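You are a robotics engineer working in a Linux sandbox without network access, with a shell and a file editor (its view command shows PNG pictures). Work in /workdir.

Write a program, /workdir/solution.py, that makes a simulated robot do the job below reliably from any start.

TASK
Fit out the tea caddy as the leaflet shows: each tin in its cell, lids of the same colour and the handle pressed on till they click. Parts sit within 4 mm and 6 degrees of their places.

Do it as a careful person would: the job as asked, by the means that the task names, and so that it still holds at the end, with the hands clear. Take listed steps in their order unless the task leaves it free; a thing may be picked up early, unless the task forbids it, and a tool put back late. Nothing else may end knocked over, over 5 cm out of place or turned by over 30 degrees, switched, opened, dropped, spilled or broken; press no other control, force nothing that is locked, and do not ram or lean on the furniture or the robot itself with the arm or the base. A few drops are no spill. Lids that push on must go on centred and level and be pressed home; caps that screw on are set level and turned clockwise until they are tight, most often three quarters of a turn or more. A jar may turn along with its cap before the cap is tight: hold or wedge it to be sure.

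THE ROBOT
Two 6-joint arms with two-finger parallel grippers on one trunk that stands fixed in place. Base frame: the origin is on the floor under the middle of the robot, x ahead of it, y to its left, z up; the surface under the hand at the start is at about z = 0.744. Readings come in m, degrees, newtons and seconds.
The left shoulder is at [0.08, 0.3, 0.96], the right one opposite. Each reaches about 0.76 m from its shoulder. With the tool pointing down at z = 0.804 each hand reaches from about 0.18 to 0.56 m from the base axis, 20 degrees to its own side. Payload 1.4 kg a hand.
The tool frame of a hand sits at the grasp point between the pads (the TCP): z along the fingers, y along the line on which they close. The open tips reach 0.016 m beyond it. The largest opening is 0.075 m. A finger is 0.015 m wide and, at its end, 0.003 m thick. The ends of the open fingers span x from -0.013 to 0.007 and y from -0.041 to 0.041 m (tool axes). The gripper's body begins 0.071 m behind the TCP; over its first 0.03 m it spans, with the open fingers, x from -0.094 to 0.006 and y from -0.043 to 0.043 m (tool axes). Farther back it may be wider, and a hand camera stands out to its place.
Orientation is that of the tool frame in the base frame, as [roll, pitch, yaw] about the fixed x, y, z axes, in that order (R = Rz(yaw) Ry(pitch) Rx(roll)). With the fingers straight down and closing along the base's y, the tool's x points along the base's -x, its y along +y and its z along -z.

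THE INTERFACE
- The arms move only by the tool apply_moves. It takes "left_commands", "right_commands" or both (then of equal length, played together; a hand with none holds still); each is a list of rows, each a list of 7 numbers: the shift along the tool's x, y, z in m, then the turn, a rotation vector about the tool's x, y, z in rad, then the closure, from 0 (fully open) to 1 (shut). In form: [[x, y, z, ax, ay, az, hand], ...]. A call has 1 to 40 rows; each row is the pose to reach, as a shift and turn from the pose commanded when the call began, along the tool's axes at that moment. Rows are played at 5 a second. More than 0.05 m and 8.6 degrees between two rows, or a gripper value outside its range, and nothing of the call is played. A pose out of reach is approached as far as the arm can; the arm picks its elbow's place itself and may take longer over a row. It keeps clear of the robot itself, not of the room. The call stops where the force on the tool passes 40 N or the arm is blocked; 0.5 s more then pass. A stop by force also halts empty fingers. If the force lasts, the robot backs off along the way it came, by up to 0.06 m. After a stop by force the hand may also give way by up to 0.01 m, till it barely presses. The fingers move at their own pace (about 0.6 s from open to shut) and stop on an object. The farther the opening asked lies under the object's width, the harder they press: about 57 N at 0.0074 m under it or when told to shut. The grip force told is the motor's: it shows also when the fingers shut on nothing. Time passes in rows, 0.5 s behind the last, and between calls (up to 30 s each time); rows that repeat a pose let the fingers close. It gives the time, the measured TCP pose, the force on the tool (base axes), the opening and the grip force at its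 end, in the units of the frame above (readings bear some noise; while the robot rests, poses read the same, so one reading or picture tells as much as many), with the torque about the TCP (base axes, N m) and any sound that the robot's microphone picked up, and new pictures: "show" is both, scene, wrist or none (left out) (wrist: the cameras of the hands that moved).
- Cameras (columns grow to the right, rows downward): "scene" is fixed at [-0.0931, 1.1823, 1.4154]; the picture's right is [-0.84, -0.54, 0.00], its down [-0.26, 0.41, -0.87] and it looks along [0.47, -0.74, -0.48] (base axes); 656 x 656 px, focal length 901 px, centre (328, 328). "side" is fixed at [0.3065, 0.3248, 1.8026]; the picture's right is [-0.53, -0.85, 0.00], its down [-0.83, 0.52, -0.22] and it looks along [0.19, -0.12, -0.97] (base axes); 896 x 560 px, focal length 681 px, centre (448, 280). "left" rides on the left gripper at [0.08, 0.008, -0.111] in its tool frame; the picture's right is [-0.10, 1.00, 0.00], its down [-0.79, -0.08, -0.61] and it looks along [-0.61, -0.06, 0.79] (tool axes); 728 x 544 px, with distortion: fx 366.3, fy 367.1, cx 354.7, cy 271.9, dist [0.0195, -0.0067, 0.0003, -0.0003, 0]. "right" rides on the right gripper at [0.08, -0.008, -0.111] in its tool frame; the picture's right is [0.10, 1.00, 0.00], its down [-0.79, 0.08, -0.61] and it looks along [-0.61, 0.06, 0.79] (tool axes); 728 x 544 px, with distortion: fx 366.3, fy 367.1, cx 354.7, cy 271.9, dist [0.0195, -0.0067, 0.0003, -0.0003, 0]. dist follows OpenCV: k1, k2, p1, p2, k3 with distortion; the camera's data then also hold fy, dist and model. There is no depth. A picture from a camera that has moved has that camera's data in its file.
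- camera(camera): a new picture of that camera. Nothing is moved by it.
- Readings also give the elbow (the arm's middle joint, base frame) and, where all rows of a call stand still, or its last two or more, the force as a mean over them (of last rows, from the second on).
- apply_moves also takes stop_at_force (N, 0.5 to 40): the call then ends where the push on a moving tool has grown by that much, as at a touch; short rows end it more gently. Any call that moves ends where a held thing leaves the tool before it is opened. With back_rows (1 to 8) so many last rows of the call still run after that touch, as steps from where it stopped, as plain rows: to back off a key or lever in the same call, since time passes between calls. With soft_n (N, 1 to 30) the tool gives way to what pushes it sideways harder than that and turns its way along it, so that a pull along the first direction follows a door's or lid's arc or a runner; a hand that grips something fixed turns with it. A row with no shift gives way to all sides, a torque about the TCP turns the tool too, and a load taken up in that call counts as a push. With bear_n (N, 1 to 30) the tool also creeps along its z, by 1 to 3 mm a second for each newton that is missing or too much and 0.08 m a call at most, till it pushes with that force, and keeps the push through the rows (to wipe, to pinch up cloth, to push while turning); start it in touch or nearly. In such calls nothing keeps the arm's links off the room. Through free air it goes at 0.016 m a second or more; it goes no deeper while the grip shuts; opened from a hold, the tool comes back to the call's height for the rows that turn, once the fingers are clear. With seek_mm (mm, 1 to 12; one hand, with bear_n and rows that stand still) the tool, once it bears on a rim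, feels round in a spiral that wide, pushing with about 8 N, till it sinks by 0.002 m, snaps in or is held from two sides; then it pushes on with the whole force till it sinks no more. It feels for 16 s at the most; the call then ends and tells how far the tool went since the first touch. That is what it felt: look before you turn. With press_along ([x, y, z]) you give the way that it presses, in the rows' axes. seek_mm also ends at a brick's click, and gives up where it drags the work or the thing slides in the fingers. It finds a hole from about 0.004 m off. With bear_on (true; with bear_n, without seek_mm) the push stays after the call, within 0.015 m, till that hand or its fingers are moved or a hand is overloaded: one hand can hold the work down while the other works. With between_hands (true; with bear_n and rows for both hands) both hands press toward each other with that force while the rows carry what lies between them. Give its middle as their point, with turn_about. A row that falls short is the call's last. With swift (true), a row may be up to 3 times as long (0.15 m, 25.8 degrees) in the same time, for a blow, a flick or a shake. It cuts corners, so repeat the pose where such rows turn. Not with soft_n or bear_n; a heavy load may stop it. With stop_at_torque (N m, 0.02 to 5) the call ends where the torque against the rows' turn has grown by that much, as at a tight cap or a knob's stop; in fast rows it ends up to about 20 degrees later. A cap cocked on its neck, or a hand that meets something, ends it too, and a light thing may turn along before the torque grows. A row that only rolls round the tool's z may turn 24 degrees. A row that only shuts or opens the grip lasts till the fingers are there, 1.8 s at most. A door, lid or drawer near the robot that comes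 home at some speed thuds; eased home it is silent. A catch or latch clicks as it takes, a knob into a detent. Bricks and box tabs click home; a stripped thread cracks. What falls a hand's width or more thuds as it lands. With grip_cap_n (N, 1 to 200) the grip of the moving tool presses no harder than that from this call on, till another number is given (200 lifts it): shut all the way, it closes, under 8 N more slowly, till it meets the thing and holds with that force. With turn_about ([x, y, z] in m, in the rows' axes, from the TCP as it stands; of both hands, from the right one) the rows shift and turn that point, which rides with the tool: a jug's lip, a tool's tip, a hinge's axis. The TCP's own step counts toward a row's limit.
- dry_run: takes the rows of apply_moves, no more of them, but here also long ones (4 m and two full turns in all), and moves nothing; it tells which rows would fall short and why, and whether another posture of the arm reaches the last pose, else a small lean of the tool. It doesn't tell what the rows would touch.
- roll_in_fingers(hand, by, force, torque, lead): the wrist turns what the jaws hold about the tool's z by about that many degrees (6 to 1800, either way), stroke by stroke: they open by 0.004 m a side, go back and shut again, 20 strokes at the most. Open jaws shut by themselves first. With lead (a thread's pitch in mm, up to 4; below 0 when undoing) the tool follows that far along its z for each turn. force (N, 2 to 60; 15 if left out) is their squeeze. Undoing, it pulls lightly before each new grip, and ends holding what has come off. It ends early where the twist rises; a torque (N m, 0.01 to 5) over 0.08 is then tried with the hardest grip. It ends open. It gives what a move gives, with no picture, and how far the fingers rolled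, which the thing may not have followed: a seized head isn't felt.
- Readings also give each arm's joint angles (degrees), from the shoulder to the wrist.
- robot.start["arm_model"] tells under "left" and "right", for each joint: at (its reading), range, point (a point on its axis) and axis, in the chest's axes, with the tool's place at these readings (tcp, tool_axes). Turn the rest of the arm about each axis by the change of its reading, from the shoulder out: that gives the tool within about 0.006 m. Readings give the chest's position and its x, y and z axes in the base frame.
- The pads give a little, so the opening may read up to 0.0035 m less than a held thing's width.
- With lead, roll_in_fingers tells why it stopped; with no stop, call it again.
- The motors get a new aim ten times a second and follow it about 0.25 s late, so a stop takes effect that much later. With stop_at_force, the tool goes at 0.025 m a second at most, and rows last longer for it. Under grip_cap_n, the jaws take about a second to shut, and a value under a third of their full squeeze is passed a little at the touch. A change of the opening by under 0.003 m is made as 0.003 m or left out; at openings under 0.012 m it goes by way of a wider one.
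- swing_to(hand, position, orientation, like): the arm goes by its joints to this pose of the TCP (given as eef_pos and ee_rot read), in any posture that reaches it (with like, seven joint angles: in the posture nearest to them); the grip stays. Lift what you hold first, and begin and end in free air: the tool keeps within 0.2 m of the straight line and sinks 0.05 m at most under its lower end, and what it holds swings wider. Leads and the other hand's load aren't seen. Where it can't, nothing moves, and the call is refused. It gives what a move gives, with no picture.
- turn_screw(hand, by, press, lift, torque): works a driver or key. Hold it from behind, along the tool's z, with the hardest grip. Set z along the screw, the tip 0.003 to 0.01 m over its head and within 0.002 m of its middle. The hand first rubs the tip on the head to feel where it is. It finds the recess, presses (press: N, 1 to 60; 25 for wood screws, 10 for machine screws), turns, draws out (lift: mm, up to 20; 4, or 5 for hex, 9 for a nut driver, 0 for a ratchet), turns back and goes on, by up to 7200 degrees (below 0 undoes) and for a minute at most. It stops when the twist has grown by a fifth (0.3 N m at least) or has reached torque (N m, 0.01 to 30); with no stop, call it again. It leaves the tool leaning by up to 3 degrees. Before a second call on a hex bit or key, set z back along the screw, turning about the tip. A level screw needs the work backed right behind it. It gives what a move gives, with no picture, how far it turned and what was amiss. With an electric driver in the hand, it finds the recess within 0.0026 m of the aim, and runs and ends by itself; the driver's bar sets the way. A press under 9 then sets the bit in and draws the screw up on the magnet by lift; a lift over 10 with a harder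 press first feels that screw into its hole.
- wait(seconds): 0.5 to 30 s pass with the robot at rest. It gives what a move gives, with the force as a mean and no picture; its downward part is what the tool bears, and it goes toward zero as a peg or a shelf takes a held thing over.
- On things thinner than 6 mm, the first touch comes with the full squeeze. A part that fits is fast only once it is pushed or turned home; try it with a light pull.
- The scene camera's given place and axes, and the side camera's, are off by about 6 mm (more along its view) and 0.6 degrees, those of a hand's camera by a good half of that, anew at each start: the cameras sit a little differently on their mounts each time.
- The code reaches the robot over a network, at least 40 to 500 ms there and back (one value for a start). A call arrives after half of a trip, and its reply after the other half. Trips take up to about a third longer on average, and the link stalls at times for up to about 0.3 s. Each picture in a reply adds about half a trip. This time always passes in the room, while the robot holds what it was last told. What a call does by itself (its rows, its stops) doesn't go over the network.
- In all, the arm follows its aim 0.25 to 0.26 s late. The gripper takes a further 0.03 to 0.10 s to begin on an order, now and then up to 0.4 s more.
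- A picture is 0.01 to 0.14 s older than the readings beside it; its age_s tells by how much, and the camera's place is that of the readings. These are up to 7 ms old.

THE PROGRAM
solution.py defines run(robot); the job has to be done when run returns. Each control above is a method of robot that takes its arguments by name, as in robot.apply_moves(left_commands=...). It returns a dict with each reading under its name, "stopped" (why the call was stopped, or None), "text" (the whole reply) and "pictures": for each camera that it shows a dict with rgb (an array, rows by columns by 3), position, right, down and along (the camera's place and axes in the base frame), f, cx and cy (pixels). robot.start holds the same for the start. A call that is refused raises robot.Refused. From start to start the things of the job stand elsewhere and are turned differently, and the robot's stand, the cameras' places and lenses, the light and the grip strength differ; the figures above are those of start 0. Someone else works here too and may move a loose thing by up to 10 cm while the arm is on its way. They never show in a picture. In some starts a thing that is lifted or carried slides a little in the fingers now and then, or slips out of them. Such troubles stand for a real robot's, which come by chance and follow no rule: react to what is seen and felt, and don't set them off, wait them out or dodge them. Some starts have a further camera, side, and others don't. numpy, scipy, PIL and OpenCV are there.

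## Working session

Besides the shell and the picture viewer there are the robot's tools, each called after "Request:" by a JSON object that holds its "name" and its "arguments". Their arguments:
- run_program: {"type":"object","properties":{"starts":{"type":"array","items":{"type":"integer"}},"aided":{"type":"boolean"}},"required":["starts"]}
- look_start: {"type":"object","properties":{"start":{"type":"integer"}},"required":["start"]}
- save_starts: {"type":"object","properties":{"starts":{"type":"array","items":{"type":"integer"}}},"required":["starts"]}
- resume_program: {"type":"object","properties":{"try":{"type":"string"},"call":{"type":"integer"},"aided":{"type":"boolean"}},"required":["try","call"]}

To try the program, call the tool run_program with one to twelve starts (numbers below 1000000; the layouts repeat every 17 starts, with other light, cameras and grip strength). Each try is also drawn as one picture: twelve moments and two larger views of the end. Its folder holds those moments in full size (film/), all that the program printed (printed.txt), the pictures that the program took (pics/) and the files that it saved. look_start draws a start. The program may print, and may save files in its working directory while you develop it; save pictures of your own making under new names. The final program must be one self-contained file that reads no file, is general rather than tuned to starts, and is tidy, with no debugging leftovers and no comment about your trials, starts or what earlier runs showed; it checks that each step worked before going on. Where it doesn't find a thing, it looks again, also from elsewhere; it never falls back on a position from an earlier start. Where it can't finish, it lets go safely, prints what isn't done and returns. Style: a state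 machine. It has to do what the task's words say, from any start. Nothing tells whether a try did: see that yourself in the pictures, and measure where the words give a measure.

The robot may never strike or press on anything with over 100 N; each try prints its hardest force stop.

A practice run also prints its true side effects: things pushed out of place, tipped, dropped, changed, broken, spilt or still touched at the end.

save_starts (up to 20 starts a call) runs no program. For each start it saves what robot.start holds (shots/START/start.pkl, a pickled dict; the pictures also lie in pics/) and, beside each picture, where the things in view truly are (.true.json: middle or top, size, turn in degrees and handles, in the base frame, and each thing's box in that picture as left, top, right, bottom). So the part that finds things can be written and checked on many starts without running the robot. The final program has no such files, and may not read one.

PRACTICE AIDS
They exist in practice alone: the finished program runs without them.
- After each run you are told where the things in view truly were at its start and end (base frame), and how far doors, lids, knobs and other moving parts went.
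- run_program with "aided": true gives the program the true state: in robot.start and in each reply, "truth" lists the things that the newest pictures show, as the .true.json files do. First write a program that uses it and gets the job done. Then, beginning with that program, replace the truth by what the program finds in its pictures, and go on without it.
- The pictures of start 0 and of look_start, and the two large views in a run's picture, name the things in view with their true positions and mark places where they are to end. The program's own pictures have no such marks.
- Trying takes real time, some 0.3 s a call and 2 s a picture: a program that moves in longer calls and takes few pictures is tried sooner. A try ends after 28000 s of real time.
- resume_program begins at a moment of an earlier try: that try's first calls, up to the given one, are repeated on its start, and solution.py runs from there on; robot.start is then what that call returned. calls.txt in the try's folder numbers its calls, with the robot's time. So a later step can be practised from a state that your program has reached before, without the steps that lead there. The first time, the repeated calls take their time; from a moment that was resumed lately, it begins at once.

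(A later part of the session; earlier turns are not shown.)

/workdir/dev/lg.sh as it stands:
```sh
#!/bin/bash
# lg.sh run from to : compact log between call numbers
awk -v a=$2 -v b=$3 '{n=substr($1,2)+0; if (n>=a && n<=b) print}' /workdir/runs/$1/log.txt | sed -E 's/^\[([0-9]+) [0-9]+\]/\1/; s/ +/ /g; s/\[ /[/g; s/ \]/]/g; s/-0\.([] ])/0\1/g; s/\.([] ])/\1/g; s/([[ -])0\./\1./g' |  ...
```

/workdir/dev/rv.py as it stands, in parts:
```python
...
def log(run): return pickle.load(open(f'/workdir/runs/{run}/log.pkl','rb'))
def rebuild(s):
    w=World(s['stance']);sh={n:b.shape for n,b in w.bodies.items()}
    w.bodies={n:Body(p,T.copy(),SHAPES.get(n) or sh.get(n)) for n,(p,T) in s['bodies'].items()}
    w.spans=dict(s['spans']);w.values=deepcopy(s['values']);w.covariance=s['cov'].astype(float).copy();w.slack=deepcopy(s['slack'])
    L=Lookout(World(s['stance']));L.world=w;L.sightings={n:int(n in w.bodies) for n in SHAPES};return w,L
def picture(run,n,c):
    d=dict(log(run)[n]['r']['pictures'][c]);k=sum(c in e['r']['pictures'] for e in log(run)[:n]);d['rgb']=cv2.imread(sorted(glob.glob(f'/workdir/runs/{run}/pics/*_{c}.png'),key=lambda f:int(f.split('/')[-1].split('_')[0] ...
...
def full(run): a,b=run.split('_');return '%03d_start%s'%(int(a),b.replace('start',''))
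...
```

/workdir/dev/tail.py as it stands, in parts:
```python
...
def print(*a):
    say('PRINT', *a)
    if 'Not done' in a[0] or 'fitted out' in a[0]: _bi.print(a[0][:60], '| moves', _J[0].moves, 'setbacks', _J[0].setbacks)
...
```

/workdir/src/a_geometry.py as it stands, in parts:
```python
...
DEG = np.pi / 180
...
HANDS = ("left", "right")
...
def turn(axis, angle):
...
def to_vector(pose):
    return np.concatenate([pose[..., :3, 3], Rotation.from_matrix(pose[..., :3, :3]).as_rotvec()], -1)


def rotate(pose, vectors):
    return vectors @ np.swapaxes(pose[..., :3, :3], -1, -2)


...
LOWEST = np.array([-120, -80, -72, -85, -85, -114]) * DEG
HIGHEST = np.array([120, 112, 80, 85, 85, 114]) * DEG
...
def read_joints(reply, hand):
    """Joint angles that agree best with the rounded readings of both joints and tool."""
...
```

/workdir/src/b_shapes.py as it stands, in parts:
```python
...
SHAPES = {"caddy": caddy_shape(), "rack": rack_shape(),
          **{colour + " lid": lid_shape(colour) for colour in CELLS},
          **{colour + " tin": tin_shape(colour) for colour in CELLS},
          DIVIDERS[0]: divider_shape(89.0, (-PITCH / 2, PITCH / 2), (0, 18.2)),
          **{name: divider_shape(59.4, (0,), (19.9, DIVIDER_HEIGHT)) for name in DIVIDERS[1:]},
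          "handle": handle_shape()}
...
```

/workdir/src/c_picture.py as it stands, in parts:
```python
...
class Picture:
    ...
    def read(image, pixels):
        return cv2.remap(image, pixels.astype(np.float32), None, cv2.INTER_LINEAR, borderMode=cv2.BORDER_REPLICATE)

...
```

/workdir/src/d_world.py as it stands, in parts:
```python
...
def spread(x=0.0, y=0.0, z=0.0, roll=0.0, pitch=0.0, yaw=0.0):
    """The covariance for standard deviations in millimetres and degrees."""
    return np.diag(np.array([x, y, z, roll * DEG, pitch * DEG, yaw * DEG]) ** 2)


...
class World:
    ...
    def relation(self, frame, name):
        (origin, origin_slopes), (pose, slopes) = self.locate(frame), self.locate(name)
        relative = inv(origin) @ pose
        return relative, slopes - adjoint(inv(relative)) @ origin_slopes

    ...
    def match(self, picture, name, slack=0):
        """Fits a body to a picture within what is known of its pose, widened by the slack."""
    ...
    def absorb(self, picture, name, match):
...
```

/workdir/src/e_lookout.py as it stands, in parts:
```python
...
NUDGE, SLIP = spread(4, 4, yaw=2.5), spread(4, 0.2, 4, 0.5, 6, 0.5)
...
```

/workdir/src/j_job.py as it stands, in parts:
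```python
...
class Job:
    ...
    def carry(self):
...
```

View /workdir/v/a.png

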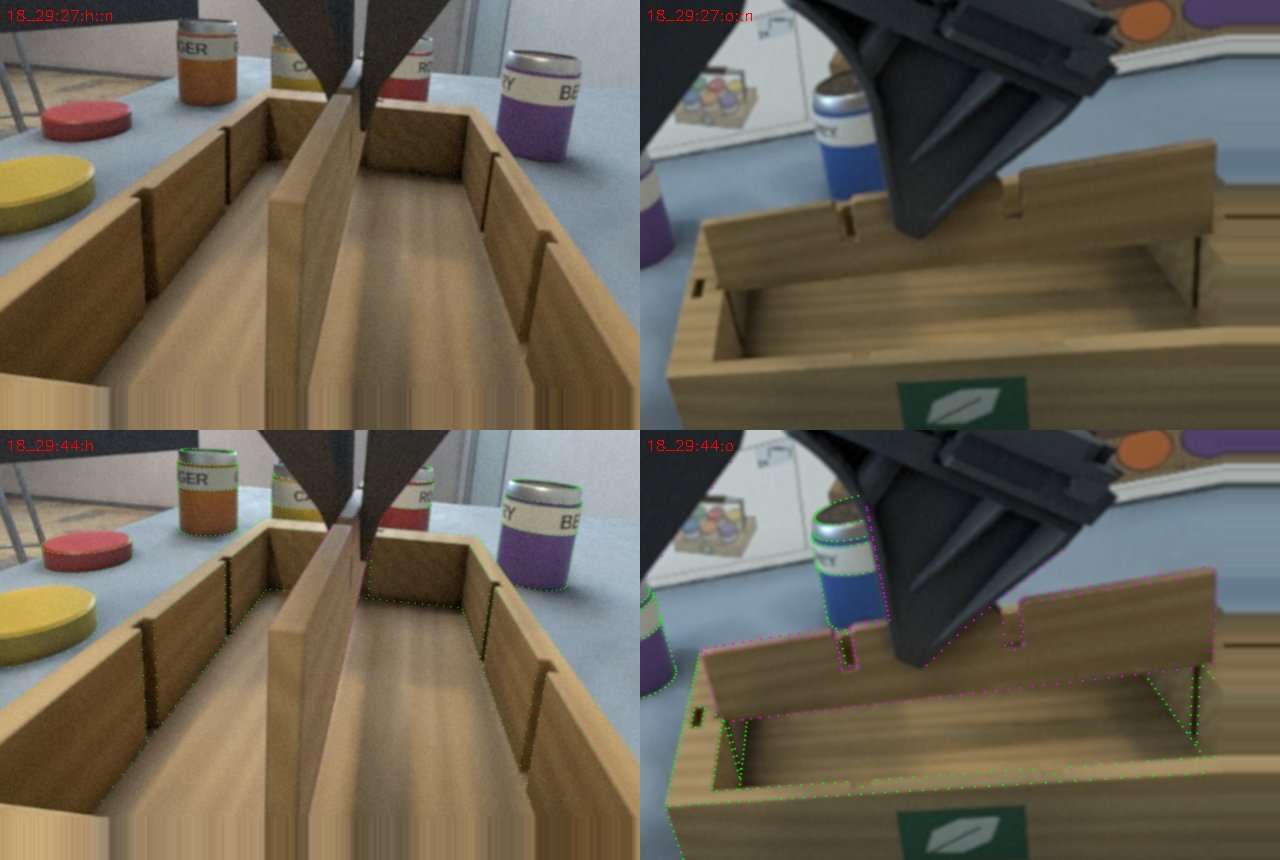

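```bash
cd /workdir && export OMP_NUM_THREADS=1; cat > dev/dips.py <<'E'
"""dips.py run [kind]: every dip, the estimate before and after, and the truth"""
import sys; sys.path.insert(0,'/workdir/dev')
from rv import *
import re,glob
np.set_printoptions(precision=1,suppress=True,linewidth=200)
def truth(e,name,mid):
    T=e['r'].get('truth') or [];c=[t for t in T if t['name']=='tea caddy']
    T=[t for t in T if name.split()[-1] in t['name'] and norm(np.array(t['centre'])*1e3-mid)<20]
    return (c[0],T[0]) if c and T else (None,None)
def dips(run):
    Lg=log(run);txt=open('/workdir/runs/%s/log.txt'%run).read().split('\n');out=[]
    for i,l in enumerate(txt):
        m=re.match(r'\[(\d+) \d+\]   dip (.*)',l)
        if m and 'look' in txt[i+1]:
            n=int(m.group(1));e=Lg[n+1];name=next(k for k,p in e['parents'].items() if p in HANDS and k in SHAPES)
            g=re.findall(r'\[([^\]]*)\]',txt[i+1])
            if len(g)<3: continue
            est=np.array(g[1].split(),float)
            c,t=truth(e,name,carry(e['poses'][name],[SHAPES[name].middle])[0])
            out.append((n,name,e['parents'][name],est,c,t,Lg))
    return out
if __name__=='__main__':
    for a in sys.argv[2:]:
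        for n,name,hand,est,c,t,Lg in dips(full(a)):
            if sys.argv[1] not in name: continue
            e=Lg[n];s=''
            if c:
                d=(np.array(t['centre'])-c['centre'])*1e3;yaw=c['yaw']*DEG
                s='true %s yaw %.1f tilt %.1f'%(rotate(turn('z',-yaw),d)+(0,0,22-6-19),(t['yaw']-c['yaw']+45)%90-45,t['tilt'])
            lag=(e['cmd'][hand]-read_joints(e['r'],hand))/DEG
            dq=(read_joints(e['r'],hand)-read_joints(Lg[n-1]['r'],hand))/DEG
            print(n,name[:5],est,s,'lag2 %.1f'%lag[1],'dq',dq[1:4],'Fz %.0f'%e['r'][hand+'_contact_force'][2])
E
python dev/dips.py div 18_29 | head -42; python - <<'E'
import sys; sys.path.insert(0,'/workdir/dev')
from rv import *
print([t for t in log(full('18_29'))[27]['r']['truth'] if 'long' in t['name'] or 'caddy' in t['name']])
E
```

```text
26 long  [-0.4  0.2 36.  -0.4  0.3 35.2] true [ 1.  -0.2 36. ] yaw 0.0 tilt 0.0 lag2 2.2 dq [ 0.8  0.1 -0.1] Fz 3
43 long  [-0.6  0.4 36.2 -0.6  0.3 35.2] true [ 0.8 -1.1 36. ] yaw 0.0 tilt 0.0 lag2 2.0 dq [ 0.5  0.1 -0.3] Fz 2
62 long  [-0.   0.6 37.4 -0.   0.5 37. ] true [-0.2 -1.  38. ] yaw 0.0 tilt 0.0 lag2 2.1 dq [ 0.5  0.1 -0.2] Fz 2
100 long  [-1.3 -0.7 37.  -1.3 -1.  37.2] true [ 2.1  0.7 37. ] yaw 0.0 tilt 0.0 lag2 1.9 dq [ 0.5 -0.2  0.2] Fz 3
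129 long  [-2.2 -0.8 37.9 -2.2 -2.  36.6] true [ 2.1  0.7 38. ] yaw 0.0 tilt 1.0 lag2 2.3 dq [0.5 0.1 0.1] Fz 3
140 long  [-0.9  0.4 36.6 -0.9  0.4 36.9] true [ 1.  -0.2 37. ] yaw 1.0 tilt 0.0 lag2 2.0 dq [ 0.7  0.1 -0.1] Fz 3
162 long  [-3.4 -0.6 37.9 -3.4 -2.  36.8] true [ 3.3  1.5 38. ] yaw 0.0 tilt 0.0 lag2 1.7 dq [0.6 0.  0. ] Fz 2
191 long  [ 1.9 -0.5 37.5  1.9  0.8 37.3] true [-2.   0.3 38. ] yaw 1.0 tilt 0.0 lag2 2.2 dq [ 0.5 -0.  -0.1] Fz 3
229 long  [-2.7 -0.7 38.3 -2.7 -1.7 36.8] true [ 2.3  1.7 38. ] yaw 0.0 tilt 0.0 lag2 2.0 dq [ 0.5  0.2 -0.1] Fz 2
260 long  [-2.5 -1.5 38.1 -2.5 -2.4 37.8] true [ 2.4  2.7 38. ] yaw 0.0 tilt 0.0 lag2 2.2 dq [ 0.7 -0.2  0.2] Fz 4
296 long  [ 1.1  2.2 38.1  1.1  2.4 38. ] true [-1.3 -1.8 38. ] yaw 1.0 tilt 0.0 lag2 2.5 dq [ 0.3  0.3 -0. ] Fz 4
335 long  [ 1.6 -0.2 36.2  1.6  0.7 37.1] true [-1.   0.2 37. ] yaw 0.0 tilt 0.0 lag2 1.8 dq [ 0.7 -0.  -0.1] Fz 3
368 long  [-2.  -1.  37.5 -2.  -2.1 37.2] true [ 2.3  1.6 38. ] yaw -1.0 tilt 0.0 lag2 2.0 dq [ 0.6  0.1 -0. ] Fz 3
395 long  [ 0.8  1.4 37.9  0.8  2.4 38. ] true [-0.3 -2.  38. ] yaw 0.0 tilt 0.0 lag2 1.9 dq [ 0.8 -0.2  0.1] Fz 2
418 long  [ 1.5  1.6 37.6  1.5  2.7 38. ] true [-1.3 -1.8 38. ] yaw 0.0 tilt 0.0 lag2 2.0 dq [ 0.7 -0.2  0.2] Fz 4
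434 long  [-0.1 -0.8 37.2 -0.1 -0.8 37.1] true [ 0.2  1.  37. ] yaw -1.0 tilt 0.0 lag2 1.8 dq [ 0.7 -0.2  0.2] Fz 4
446 long  [-0.5  0.4 30.1 -0.5  0.4 29.2] true [ 0.  0. 30.] yaw 0.0 tilt 0.0 lag2 1.2 dq [ 1.4 -0.1 -0.2] Fz 1
499 first [ 1.8 -1.  36.8  1.8 -1.  37. ] true [-29.1   2.1  37. ] yaw -1.0 tilt 1.0 lag2 1.6 dq [ 1.1 -0.4  0. ] Fz 2
523 first [-1.   1.1 38.1 -1.   1.3 37.8] true [-30.6  -0.7  38. ] yaw -1.0 tilt 1.0 lag2 1.9 dq [ 0.7 -0.   0. ] Fz 2
549 first [ 2.5 -1.9 38.1  2.5 -2.5 37.9] true [-27.9   2.9  38. ] yaw -1.0 tilt 1.0 lag2 2.0 dq [ 0.5  0.2 -0.1] Fz 3
587 first [ 0.7 -1.5 38.   0.7 -2.  38. ] true [-28.3   0.9  38. ] yaw -1.0 tilt 1.0 lag2 2.0 dq [0.6 0.1 0. ] Fz 2
624 first [-0.1  1.1 38.2 -0.1  1.3 38.4] true [-31.4   0.5  38. ] yaw -1.0 tilt 1.0 lag2 1.8 dq [ 0.5  0.1 -0.1] Fz 2
637 first [-1.1 -0.4 36.9 -1.1 -0.4 37. ] true [-29.6  -0.9  37. ] yaw -1.0 tilt 1.0 lag2 1.8 dq [ 0.7 -0.1  0.1] Fz 2
645 first [ 0.5  1.1 38.3  0.5  1.2 38.7] true [-31.4   0.5  39. ] yaw -1.0 tilt 1.0 lag2 2.1 dq [ 0.5  0.1 -0. ] Fz 3
669 first [ 1.6 -2.2 37.7  1.6 -2.1 38.1] true [-28.1   1.9  38. ] yaw -1.0 tilt 2.0 lag2 1.8 dq [ 0.7 -0.1  0.1] Fz 2
709 first [-0.9  0.7 38.2 -0.9  1.1 38.1] true [-30.6  -0.7  38. ] yaw 0.0 tilt 2.0 lag2 1.9 dq [ 0.6 -0.   0. ] Fz 2
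742 first [ 0.1  0.  37.5  0.1  0.1 37.5] true [-30.4   0.3  38. ] yaw 0.0 tilt 2.0 lag2 1.9 dq [ 0.8 -0.   0. ] Fz 3
750 first [ 0.   0.1 37.6  0.   0.2 37.5] true [-30.4   0.3  38. ] yaw 0.0 tilt 2.0 lag2 2.0 dq [0.5 0.  0.1] Fz 2
759 first [-0.6 -1.  32.9 -0.6 -1.1 32.1] true [-28.4  -0.1  33. ] yaw 0.0 tilt 2.0 lag2 1.5 dq [ 1.1 -0.1 -0.1] Fz 2
822 secon [-0.7 -0.  37.  -0.7  0.  36.2] true [29.3 -1.1 36. ] yaw 0.0 tilt 0.0 lag2 2.0 dq [ 0.7  0.1 -0.1] Fz 3
838 secon [-1.6  1.7 38.7 -1.6  1.8 37.8] true [27.1 -1.7 38. ] yaw 0.0 tilt 0.0 lag2 1.8 dq [ 0.5 -0.1  0.1] Fz 2
863 secon [-1.2  1.2 38.4 -1.3  2.7 38. ] true [27.1 -1.7 38. ] yaw 0.0 tilt 0.0 lag2 2.1 dq [0.6 0.1 0.1] Fz 2
885 secon [ 1.6 -1.9 38.3  1.6 -2.2 38.4] true [31.7  1.5 38. ] yaw 0.0 tilt 0.0 lag2 2.0 dq [ 0.6  0.1 -0. ] Fz 3
916 secon [ 3.1 -2.3 37.8  3.1 -2.9 38.4] true [31.9  2.5 38. ] yaw -1.0 tilt 0.0 lag2 2.0 dq [ 0.9 -0.2  0.1] Fz 3
941 secon [-2.   0.3 38.2 -2.   1.  37.3] true [29.1 -2.1 38. ] yaw 0.0 tilt 0.0 lag2 2.0 dq [ 0.7  0.1 -0.1] Fz 2
964 secon [-0.1  0.8 38.  -0.1  0.4 37.6] true [28.4  0.1 38. ] yaw -1.0 tilt 0.0 lag2 2.0 dq [ 0.6 -0.   0.1] Fz 2
983 secon [ 1.4 -2.3 38.5  1.4 -3.1 38.5] true [31.7  1.5 38. ] yaw -1.0 tilt 0.0 lag2 2.1 dq [0.5 0.  0. ] Fz 3
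1011 secon [-1.3  0.3 37.5 -1.3  0.4 37.2] true [29.3 -1.1 37. ] yaw 0.0 tilt 0.0 lag2 1.8 dq [ 0.6 -0.1  0.1] Fz 2
1051 secon [ 0.4 -0.6 37.9  0.4 -1.  37.4] true [30.4 -0.3 38. ] yaw -1.0 tilt 1.0 lag2 2.0 dq [0.6 0.1 0. ] Fz 3
1072 secon [-0.5 -0.4 34.2 -0.5 -0.3 33. ] true [29.3 -1.1 33. ] yaw 0.0 tilt 0.0 lag2 1.4 dq [ 1.2 -0.1  0.1] Fz 1
[{'name': 'tea caddy', 'centre': [0.437, 0.13, 0.756], 'size': [0.21, 0.129, 0.044], 'yaw': -81.0, 'tilt': 0, 'foot_top_z': [0.734, 0.778]}, {'name': 'long divider', 'centre': [0.437, 0.129, 0.795], 'size': [0.178, 0.005, 0.038], 'yaw': 99.0, 'tilt': 0, 'foot_top_z': [0.775, 0.814]}]
```

```bash
cd /workdir && ls src_old1; grep -n "def \|^[A-Z_, ]* =" src_old1/j_job.py | sed -n 1,60p | cut -c1-150 | grep -i -n "enter\|insert\|seek\|feel\|lower\|align\|WIG\|PECK"; awk '/def (enter|insert|feel_in|align)/,/^$/' src_old1/j_job.py | head -70; export OMP_NUM_THREADS=1; python dev/dips.py div 18_7 18_8 18_14 | cut -c1-90 | head -50
```

```text
a_geometry.py
b_shapes.py
c_picture.py
d_world.py
e_lookout.py
f_arms.py
g_planner.py
h_strategy.py
j_job.py
3:8:PECKS = ((0, 0), (0, 0), (1, 0), (-1, 0), (0, 1), (0, -1))
5:10:WIGGLE = 2.5 * np.array([(1, 0), (0, 1), (-1, 0), (0, -1), (1, 0), (0, 0)])
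15:24:    ENTER = "enter"
47:257:    def enter(self):
    def enter(self):
        hand, seat = self.move.hand, self.move.seat
        self.arms.clicks = 0
        if not seat.depth:
            self.arms.settle(hand, self.over_seat(5), 2)
            return State.PRESS
        for offset in np.array(PECKS) * seat.play:
            self.arms.go(hand, self.over_seat(seat.depth + 9, offset), learning=0.9 * (self.misfit()[0, 2] > seat.depth + 3))
            for height in (5, 3.5, 2.5, 2.5, 2.5):
                self.arms.settle(hand, self.over_seat(seat.depth + height, offset), seat.play / 2)
                self.allow_slip(0.3)
                self.look(*self.watching)
                if np.abs(self.misfit()[:, :2] - offset).max() < seat.play / 2:
                    break
            self.arms.go(hand, self.over_seat(seat.depth - 8, offset), 0.06)
            self.allow_nudge(seat.parent, 0.5)
            if self.misfit()[:, 2].max() < seat.depth - 2.5:
                return State.PRESS
        raise Setback(f"the {self.move.name} doesn't go in")

139 long  [-1.5 -0.8 37.4 -1.5  0.2 37.9] true [-2.2 -0.3 37. ] yaw 0.0 tilt 0.0 lag2 2.4 
172 long  [-0.2 -0.2 34.5 -0.2 -0.2 35. ] true [ 0.  0. 35.] yaw 0.0 tilt 1.0 lag2 1.9 dq 
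177 long  [-0.2  0.1 36.6 -0.2  0.1 37.4] true [-0.3 -1.  36. ] yaw 0.0 tilt 1.0 lag2 1.8 
196 long  [-0.3 -1.7 38.1 -0.3 -1.6 38.5] true [-0.3 -1.  38. ] yaw 0.0 tilt 1.0 lag2 2.4 
233 long  [-1.5 -2.6 38.2 -1.5 -1.3 38.4] true [-1.6 -1.6 38. ] yaw 0.0 tilt 1.0 lag2 2.5 
259 long  [-1.  -0.6 37.4 -1.  -0.4 37.5] true [-1.   0.3 37. ] yaw 0.0 tilt 1.0 lag2 2.3 
270 long  [ 0.2 -0.3 28.1  0.2 -0.2 28. ] true [ 0.  0. 28.] yaw 0.0 tilt 2.0 lag2 1.5 dq 
323 first [ 0.2 -1.3 37.8  0.2 -1.6 37.3] true [30.7  0.5 37. ] yaw 0.0 tilt 0.0 lag2 2.2 
354 first [-0.5  1.9 38.1 -0.5  2.5 39.2] true [27.2 -0.4 38. ] yaw 0.0 tilt 0.0 lag2 2.1 
379 first [-0.1  3.1 38.  -0.2  3.7 40.3] true [25.9 -1.1 38. ] yaw 0.0 tilt 0.0 lag2 2.2 
408 first [-0.4  0.5 37.4 -0.4  1.4 38.5] true [28.2 -0.7 37. ] yaw 0.0 tilt 1.0 lag2 2.1 
438 first [ 1.4 -1.  37.7  1.4 -1.1 37.4] true [30.   1.8 37. ] yaw 0.0 tilt 0.0 lag2 2.1 
468 first [-0.2 -1.8 38.5 -0.2 -2.  37.9] true [31.3 -0.7 38. ] yaw 0.0 tilt 0.0 lag2 2.1 
491 first [-0.1  0.3 37.3 -0.1  0.6 38.2] true [29.1 -1.  37. ] yaw 0.0 tilt 0.0 lag2 1.9 
525 first [ 1.5 -4.  38.2  1.5 -4.8 38. ] true [33.8  0.6 38. ] yaw -1.0 tilt 0.0 lag2 2.2
563 first [-0.2 -0.6 37.3 -0.2 -0.8 37.1] true [30.4 -0.4 37. ] yaw 0.0 tilt 0.0 lag2 2.1 
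577 first [-0.2 -0.2 35.2 -0.2 -0.2 34.4] true [29.4 -0.1 34. ] yaw 0.0 tilt 0.0 lag2 1.7 
585 first [ 0.4  0.4 37.3  0.4  0.6 37.5] true [28.5  0.2 37. ] yaw 0.0 tilt 0.0 lag2 2.1 
619 first [-0.2 -0.6 34.8 -0.2 -0.8 34.3] true [30.4 -0.4 34. ] yaw 0.0 tilt 0.0 lag2 1.9 
659 secon [-0.3 -0.7 31.9 -0.4 -1.  29.7] true [-29.4   0.1  31. ] yaw 0.0 tilt 1.0 lag2 1
70 long  [ 0.8  2.1 38.4  0.8  3.1 38.2] true [-0.7 -2.1 38. ] yaw 0.0 tilt 0.0 lag2 2.2 d
89 long  [ 1.4  0.9 37.7  1.4  1.6 38.4] true [-0.8 -1.1 37. ] yaw 0.0 tilt 1.0 lag2 1.9 d
121 long  [ 2.   0.2 37.1  2.   0.9 37.8] true [-2.  -0.3 37. ] yaw 0.0 tilt 0.0 lag2 1.6 
149 long  [-0.1  0.5 33.7 -0.1  0.4 33.7] true [ 0.2 -1.  32. ] yaw 0.0 tilt 1.0 lag2 1.4 
187 first [-0.8 -0.8 36.3 -0.8 -0.1 35.6] true [29.4 -0.4 35. ] yaw 0.0 tilt 0.0 lag2 2.0 
221 first [ 2.3 -1.  37.9  2.3 -1.6 38.4] true [30.9  2.9 38. ] yaw 0.0 tilt 0.0 lag2 2.1 
251 first [-0.8 -0.7 36.3 -0.8 -0.3 36.2] true [30.4 -0.2 36. ] yaw 0.0 tilt 0.0 lag2 2.1 
294 first [-0.9 -0.7 36.5 -0.9 -0.2 35.9] true [30.4 -0.2 36. ] yaw 0.0 tilt 1.0 lag2 2.2 
331 first [ 1.  -0.1 37.6  1.  -0.6 37.4] true [30.1  1.7 37. ] yaw 0.0 tilt 1.0 lag2 2.1 
356 first [-0.1  0.8 37.9 -0.1  0.8 37.9] true [28.4 -0.6 37. ] yaw 0.0 tilt 0.0 lag2 2.0 
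361 first [ 0.2  1.  38.2  0.2  1.  38. ] true [28.3  0.4 38. ] yaw 0.0 tilt 1.0 lag2 2.1 
396 first [-1.6 -0.9 37.7 -1.6 -0.6 37.4] true [29.6 -1.4 37. ] yaw 0.0 tilt 1.0 lag2 2.4 
414 first [-0.2 -0.3 35.9 -0.2 -0.  35.2] true [29.4 -0.4 35. ] yaw 0.0 tilt 1.0 lag2 2.1 
426 first [-0.3 -0.4 36.  -0.3 -0.1 35.5] true [29.4 -0.4 35. ] yaw 0.0 tilt 1.0 lag2 2.1 
464 first [-0.3 -0.6 33.6 -0.4 -0.3 32.5] true [29.4 -0.4 33. ] yaw 0.0 tilt 1.0 lag2 1.8 
523 secon [-0.7 -0.6 34.6 -0.7 -0.6 33.9] true [-28.3  -0.4  34. ] yaw 0.0 tilt 0.0 lag2 1
142 long  [ 0.5  1.7 38.6  0.5  1.9 38.5] true [-0.8 -1.1 38. ] yaw 0.0 tilt 0.0 lag2 2.2 
167 long  [ 1.3  1.  38.4  1.3  2.  38.5] true [-1.8 -1.3 38. ] yaw 0.0 tilt 0.0 lag2 2.3 
194 long  [-0.6  0.4 36.6 -0.6  0.3 36.5] true [ 0.  0. 36.] yaw 0.0 tilt 0.0 lag2 2.6 dq 
221 long  [-1.   0.4 37.4 -1.1  0.4 33.3] true [ 0.2 -1.  36. ] yaw 0.0 tilt 0.0 lag2 2.3 
250 long  [-1.8  0.1 37.8 -1.8 -1.3 37.8] true [ 1.   0.2 37. ] yaw -1.0 tilt 0.0 lag2 2.5
283 long  [-2.3 -0.5 38.1 -2.3 -1.2 37.2] true [ 2.   0.3 37. ] yaw 0.0 tilt 0.0 lag2 2.7 
310 long  [-0.6  0.4 32.9 -0.6  0.5 32.2] true [ 0.2 -1.  32. ] yaw 0.0 tilt 0.0 lag2 2.0 
368 first [ 1.4 -1.8 37.5  1.4 -2.1 36.9] true [-27.8   2.7  38. ] yaw 0.0 tilt 1.0 lag2 2
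396 first [-0.   0.7 37.8 -0.   0.8 37.9] true [-30.6   1.2  38. ] yaw 0.0 tilt 1.0 lag2 2
403 first [-1.1 -0.7 33.7 -1.1 -0.5 33. ] true [-29.3  -0.6  34. ] yaw 0.0 tilt 1.0 lag2 1
448 secon [-0.6  1.3 38.4 -0.6  1.6 39.5] true [27.6 -1.7 38. ] yaw 0.0 tilt 2.0 lag2 2.5 
481 secon [-0.9  1.5 39.5 -0.9  1.7 39.8] true [27.8 -2.7 38. ] yaw 0.0 tilt 2.0 lag2 2.2 
512 secon [-1.3  1.7 38.8 -1.3  2.3 39.2] true [27.8 -2.7 37. ] yaw 0.0 tilt 2.0 lag2 2.3 
544 secon [ 2.4 -0.4 33.2  2.4 -1.  33.9] true [29.4 -0.4 31. ] yaw 0.0 tilt 1.0 lag2 1.8 
```

```bash
cd /workdir && export OMP_NUM_THREADS=1; python dev/dips.py lid 18_14 18_8 | cut -c1-32 | paste - - - ; python dev/dips.py handle 18_0 18_4 18_8 | cut -c1-46 | paste - -; dev/lg.sh 018_start33 49 140 130 | grep -v settle | head -50
```

```text
750 green [0.8 0.4 7.6] true [-5	755 green [-1.4  0.2  9.1] true 	768 green [-0.5  1.7  9.2] true 
792 green [2.1 0.9 9.1] true [-6	821 green [ 0.  -0.7  1.7] true 	846 red l [-0.2 -0.7  8.1] true 
849 red l [ 0.1 -0.5  7.7] true 	855 red l [-0.   1.5  8.6] true 	871 red l [-0.8  1.5  8.9] true 
890 red l [ 2.5 -2.8  9.1] true 	913 red l [-3.3  2.1  9. ] true 	936 red l [0.3 0.7 7.3] true [-3
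950 red l [ 0.  -2.3  8.9] true 	969 red l [ 0.7 -2.9  8.8] true 	984 red l [ 1.1 -2.9  8.6] true 
1002 red l [-1.5  3.4  8.8] true	1013 red l [ 2.1 -0.1  9.8] true	1016 red l [ 0.5 -0.4  1.6] true
1055 yello [-1.  -0.9  9.3] true	1067 yello [0.1 0.2 1.6] true [5	1097 blue  [-0.1  0.2  7.2] true
1105 blue  [-0.5  0.4  7.6] true	1113 blue  [-0.4  0.9  8. ] true	1129 blue  [-0.   0.5  7.5] true
1136 blue  [0.2 0.1 2.4] true [-	739 green [ 0.5 -0.2  6. ] true 	762 red l [-0.3  0.   7.9] true 
767 red l [0.1 0.1 7.3] true [-1	773 red l [0.2 0.1 6.2] true [-2	808 yello [-0.3 -0.1  6.5] true 
816 yello [ 0.3 -0.2  2.4] true 	853 blue  [ 0.4 -0.5  5.3] true 	874 orang [ 0.2 -0.6  7. ] true 
880 orang [-0.1 -0.5  2.9] true 	921 purpl [ 0.6 -0.3  6. ] true 	
783 handl [ 0.3  1.4 20.6  0.3  0.6 18.6]  lag	790 handl [ 0.2  0.5 19.9  0.2 -0.2 17.9]  lag
811 handl [-0.1  0.  19.6 -0.1 -0.4 17.6]  lag	822 handl [-0.1 -0.  16.5 -0.1 -0.4 14.7]  lag
626 handl [-0.5  0.4 20.3 -0.5  0.8 20.1]  lag	658 handl [-0.3 -0.2 19.8 -0.3  0.8 20. ]  lag
677 handl [-0.3 -1.  14.8 -0.3 -0.2 14.5]  lag	968 handl [-1.8 -1.4 20.8 -1.8 -2.6 20.8]  lag
984 handl [-0.6  0.9 19.2 -0.6  1.  18.3]  lag	989 handl [-0.6  1.6 15.6 -0.6  1.4 15.6]  lag
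49 look rl ca ra loD 11 [-.7 -.1 -.1 -.7 -.2 -.1] lean [0 0]
49 == MOVE first short divider right -> caddy cost 1.5 tilt 25 from [456 -229] to [527 36]
49 REACH
52 look r ca ra fiSD 8 
52 GRIP
55 go [.6 -.4 .2 0 -.1 -.2] 
56 fingers .00 4.30 50.80
56 LIFT
57 go [-.8 -.3 .5 0 .1 0] 
57 CARRY
60 look lr ca ra fiSD 10 [-3.4 1.2 49.4 -3.4 2.8 50] lean [-.3 -.3]
60 ENTER
66 look lr ca ra fiSD 11 [2.5 -1 41.7 2.5 -.1 42.6] lean [-.4 -.5]
75 look lr ca ra fiSD 11 [2.1 -1.3 41.4 2.1 -.9 42.1] lean [-.3 -.7]
80 look lr ca ra fiSD 11 [1 3.1 43.7 1 3.5 44.2] lean [-.2 -.8]
90 look lr ca ra fiSD 11 [1.6 1.4 43.3 1.6 1.5 43.6] lean [-.1 -.9]
91 dip [.5 .4 39.5 .5 .4 39] lean [.2 -.6]
92 look lr ca ra fiSD 11 [1 .9 40.3 1 .8 40.3] lean [0 -.7]
93 go [-.8 -.1 1.9 0 .1 0] [1.7 1.4 40.4 1.7 1.3 40.7] lean [-.1 -.9]
95 look lr ca ra fiSD 11 [1.3 1.3 43.1 1.3 1.2 42.9] lean [.1 -.8]
103 look lr ca ra fiSD 11 [1 1.3 41.8 1 .9 42.1] lean [-.2 -.5]
104 dip [.3 .7 39.7 .3 .2 39.5] lean [.1 -.3]
105 look lr ca ra fiSD 11 [.6 1 40 .6 .5 40.2] lean [-.1 -.4]
106 go [-2 0 1.5 0 .2 0] [2.1 2.2 40.6 2.1 1.7 41.5] lean [-.4 -.7]
113 look lr ca ra fiSD 11 [2 3.7 44.8 2 3.4 45.7] lean [-.4 -.7]
123 look lr ca ra fiSD 11 [1.6 1.5 40.7 1.6 .9 40.9] lean [-.1 -.5]
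126 look lr ca ra fiSD 11 [1.5 1.9 43.7 1.5 2.2 45.4] lean [-.8 -.5]
129 look lr ca ra fiSD 11 [1.5 2 43.1 1.5 2.3 43.8] lean [-.3 -.4]
130 dip [1.1 1.5 38.4 1.1 1.8 38.5] lean [0 -.1]
131 look lr ca ra fiSD 11 [1.3 2.1 39.5 1.3 2.3 39.8] lean [-.1 -.3]
132 go [-.1 0 .6 0 0 0] [1.4 2.1 41.9 1.4 2.4 42.2] lean [-.2 -.3]
```

```bash
cd /workdir && export OMP_NUM_THREADS=1; dev/lg.sh 018_start33 60 140 130 | grep settle | head -8;  python dev/dips.py div 18_33 | cut -c1-130 | head -12; python - <<'E'
import sys; sys.path.insert(0,'/workdir/dev')
from rv import *
np.set_printoptions(precision=1,suppress=True)
L=log(full('18_33'))
for n in (60,66,91,130): print(np.array(L[n]['r']['right_joint angles']),read_joints(L[n]['r'],'right')/DEG,L[n]['cmd']['right']/DEG)
print(LOWEST/DEG,HIGHEST/DEG)
E
grep -n PRINT runs/018_start33/log.txt | head -8 | cut -c1-160; python dev/zv.py 18_33:92:h 18_33:92:o
```

```text
62 settle 2 3 [1.6 -.5 -1.9 0 .2 -.5]
65 settle 3 .30 [-1.4 .4 -2.7 0 .1 -.1]
74 settle 8 .30 [-.6 .6 -3.1 -.1 .1 -.1]
79 settle 4 .30 [-2.2 .3 -6.2 0 .4 0]
89 settle 9 .30 [-2.3 .6 -5.9 -.2 .3 .1]
94 settle 1 .30 [-1.7 .2 -4.9 -.3 .2 .1]
102 settle 7 .30 [-1.2 -.4 -3.5 -.1 .2 .1]
103 settle 0 .30 [-1.5 -.1 -3.9 -.1 .2 .2]
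35 long  [-0.6  0.4 33.6 -0.6  0.3 33.2] true [-1. -0. 33.] yaw 0.0 tilt 0.0 lag2 1.7 dq [ 1.2  0.1 -0.1] Fz 2
91 first [ 1.   0.9 40.3  1.   0.8 40.3] true [29. -2. 39.] yaw -1.0 tilt 1.0 lag2 2.5 dq [ 0.4  0.1 -0.1] Fz 5
104 first [ 0.6  1.  40.   0.6  0.5 40.2] true [29. -1. 38.] yaw -1.0 tilt 1.0 lag2 2.4 dq [ 0.3  0.1 -0.1] Fz 3
130 first [ 1.3  2.1 39.5  1.3  2.3 39.8] true [31. -2. 38.] yaw -1.0 tilt 2.0 lag2 2.3 dq [ 0.7 -0.3 -0. ] Fz 3
163 first [ 1.9 -1.8 39.9  1.9 -2.  40.9] true [26. -3. 38.] yaw -1.0 tilt 2.0 lag2 2.5 dq [ 0.3  0.1 -0.1] Fz 4
196 first [ 2.1 -1.8 40.   2.1 -1.4 41.3] true [26. -3. 38.] yaw -1.0 tilt 3.0 lag2 2.5 dq [ 0.1  0.4 -0.2] Fz 3
233 first [ 2.4 -2.7 38.7  2.3 -3.7 42.7] true [25. -3. 38.] yaw -2.0 tilt 4.0 lag2 2.9 dq [ 0.1  0.4 -0.2] Fz 7
276 first [-14.7 -10.1  40.1 -14.7 -10.3  40.2] true [18. 14. 38.] yaw 0.0 tilt 4.0 lag2 8.9 dq [ 0.9 -0.9  0.5] Fz 23
[ 40.8  61.3   0.   46.6  51.9 107.5  38.7] [ 40.8  61.3 -43.4  51.9  17.5  38.7] [ 41.   61.2 -43.5  51.8  17.6  38.7]
[ 40.1  63.4   0.   44.4  52.3 107.8  39. ] [ 40.2  63.4 -45.6  52.3  17.8  39. ] [ 40.3  63.1 -45.3  52.   17.8  39. ]
[ 40.5  64.7   0.   42.4  54.1 108.1  39.9] [ 40.5  64.7 -47.6  54.1  18.1  39.9] [ 40.6  67.2 -47.8  54.1  18.2  40. ]
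[ 41.   67.1   0.   38.   57.  109.3  39.6] [ 41.   67.1 -52.   57.   19.3  39.6] [ 41.   69.4 -51.7  57.   19.4  39.7]
[-120.  -80.  -72.  -85.  -85. -114.] [120. 112.  80.  85.  85. 114.]
132:[277 703] PRINT ENTER: out of reach
134:[277 703] PRINT RECOVER: out of reach
148:[329 972] PRINT ENTER: stopped in row 11 (right hand): the force on the tool passed its limit at 44 N (the readings are from after the stop); the commanded 
150:[329 972] PRINT RECOVER: out of reach
172:[345 1049] PRINT ENTER: stopped in row 3 (right hand): the force on the tool passed its limit at 42 N (the readings are from after the stop); the commanded 
185:[352 1075] PRINT ENTER: stopped in row 31 (right hand): the force on the tool passed its limit at 40 N (the readings are from after the stop); the commanded
198:[359 1098] PRINT ENTER: stopped in row 32 (right hand): the force on the tool passed its limit at 40 N (the readings are from after the stop); the commanded
298:[429 1346] PRINT LOWER: the first short divider is stuck
18_33:92:h 92 0.39/0.39/1; 18_33:92:o 92 0.58/0.89/2; 
```

View /workdir/v/a.png

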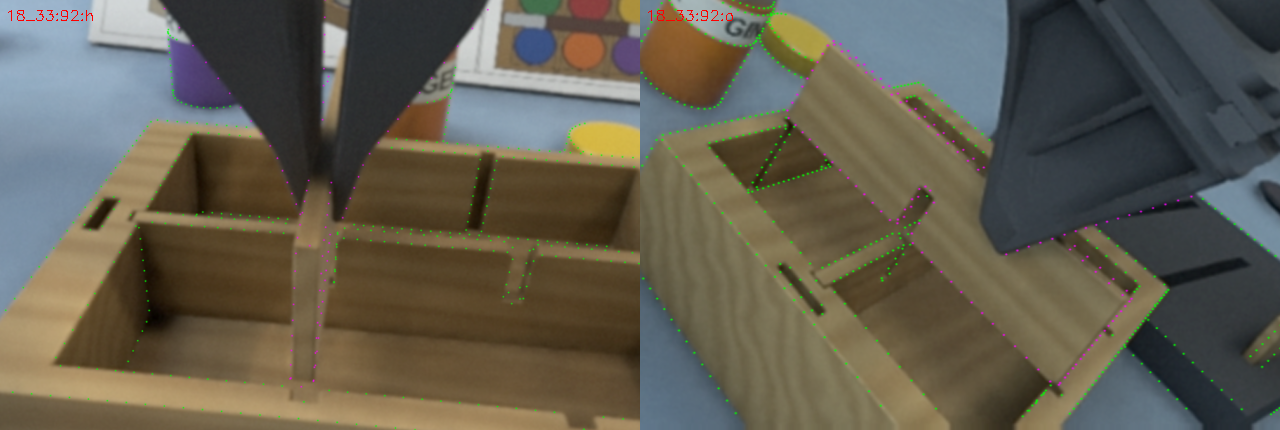

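```bash
cd /workdir && export OMP_NUM_THREADS=1; python dev/replay.py 18_33:57:9; cat > /tmp/t1.py <<'E'
import sys; sys.path.insert(0,'/workdir/dev')
from rv import *
np.set_printoptions(precision=2,suppress=True)
run=full('18_33');name='first short divider'
for n in (60,66,92):
    w,L=rebuild(log(run)[n]['world'])
    for c in ('left','right'):
        p=picture(run,n,c)
        m=w.match(p,'caddy');w.absorb(p,'caddy',m);print(n,c,'caddy %.2f/%.0f'%(m.score,m.surprise))
        for sl in (0,SLIP,SLIP+spread(0,2,0,3,0,2)):
            m=w.match(p,name,sl);v=to_vector(inv(w.relation(p.camera,name)[0])@m.pose);print('   %.2f/%.0f'%(m.score,m.surprise),v[:3],v[3:]/DEG)
E
python /tmp/t1.py; python dev/zv.py 18_33:60:h::n 18_33:60:o::n 18_33:60:h 18_33:60:o
```

```text
60 [-0.36 -1.25  0.42  0.26] [-27.43  38.88 -24.86]
66 [-0.1  -0.32  0.06 -0.13] [-28.88  39.33 -24.95]
75 [-0.54 -0.61  0.55  0.41] [-27.89  39.27 -24.88]
80 [-0.02 -0.99  0.96  0.46] [-28.23  39.3  -24.8 ]
90 [-0.13 -0.32  0.46  0.65] [-28.3   39.28 -24.76]
92 [-0.6  -0.98  0.24  0.99] [-28.23  39.39 -24.41]
95 [ 0.04 -0.62  0.93  1.2 ] [-28.26  39.33 -24.48]
103 [ 0.07 -0.11  0.85  1.7 ] [-28.25  39.33 -24.42]
105 [-0.59 -0.46  1.01  1.93] [-28.23  39.39 -24.23]
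33@60 first sho n9 err [-0.25 -0.63  0.61  0.83] sd [0.26 0.35 0.33 0.64] steps [0.07 0.06 0.08]
60 left caddy 0.81/42
   0.59/12 [-1.55  3.55  2.56] [ 0.41 -0.49  0.47]
   0.58/12 [-1.53  3.68  2.64] [ 0.5  -0.58  0.6 ]
   0.64/4 [-0.55  3.46  2.41] [ 3.08 -0.74  0.48]
60 right caddy 0.88/4
   0.70/1 [1.38 0.05 1.65] [ 0.01 -1.62 -0.15]
   0.73/1 [ 2.38 -0.04  2.49] [ 0.06 -2.68 -0.33]
   0.66/1 [ 2.05 -0.17  3.23] [ 0.18 -3.   -0.45]
66 left caddy 0.85/2
   0.59/5 [-0.25  1.19  1.07] [ 0.3  -0.15  0.28]
   0.70/7 [ 1.23 -1.91 -0.84] [-0.65  0.63 -0.27]
   0.67/2 [ 1.43 -1.24 -0.5 ] [4.21 0.2  0.21]
66 right caddy 0.89/7
   0.55/2 [-0.04 -0.23 -0.05] [-0.29  0.1  -0.21]
   0.63/3 [ 2.72 -0.37  0.31] [-0.48 -1.51 -0.49]
   0.67/1 [ 2.01 -0.98  1.91] [-0.42 -2.18 -1.08]
92 left caddy 0.86/1
   0.58/2 [0.5 0.1 0.7] [ 0.1  -0.23 -0.03]
   0.61/4 [0.47 0.35 0.94] [ 0.96 -0.11 -0.18]
   0.64/5 [-5.57 -1.4  -0.01] [-4.19  0.84 -1.78]
92 right caddy 0.87/9
   0.38/1 [0.25 0.02 0.29] [-0.16 -0.62 -0.07]
   0.51/3 [ 2.17 -0.12  1.15] [-0.83 -2.15 -0.03]
   0.61/3 [ 1.85 -2.13  1.75] [-1.28 -2.38 -1.85]
18_33:60:h::n 60 0.70/0.35/1; 18_33:60:o::n 60 0.59/0.89/13; 18_33:60:h 60 0.70/0.35/1; 18_33:60:o 60 0.59/0.89/13; 
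```

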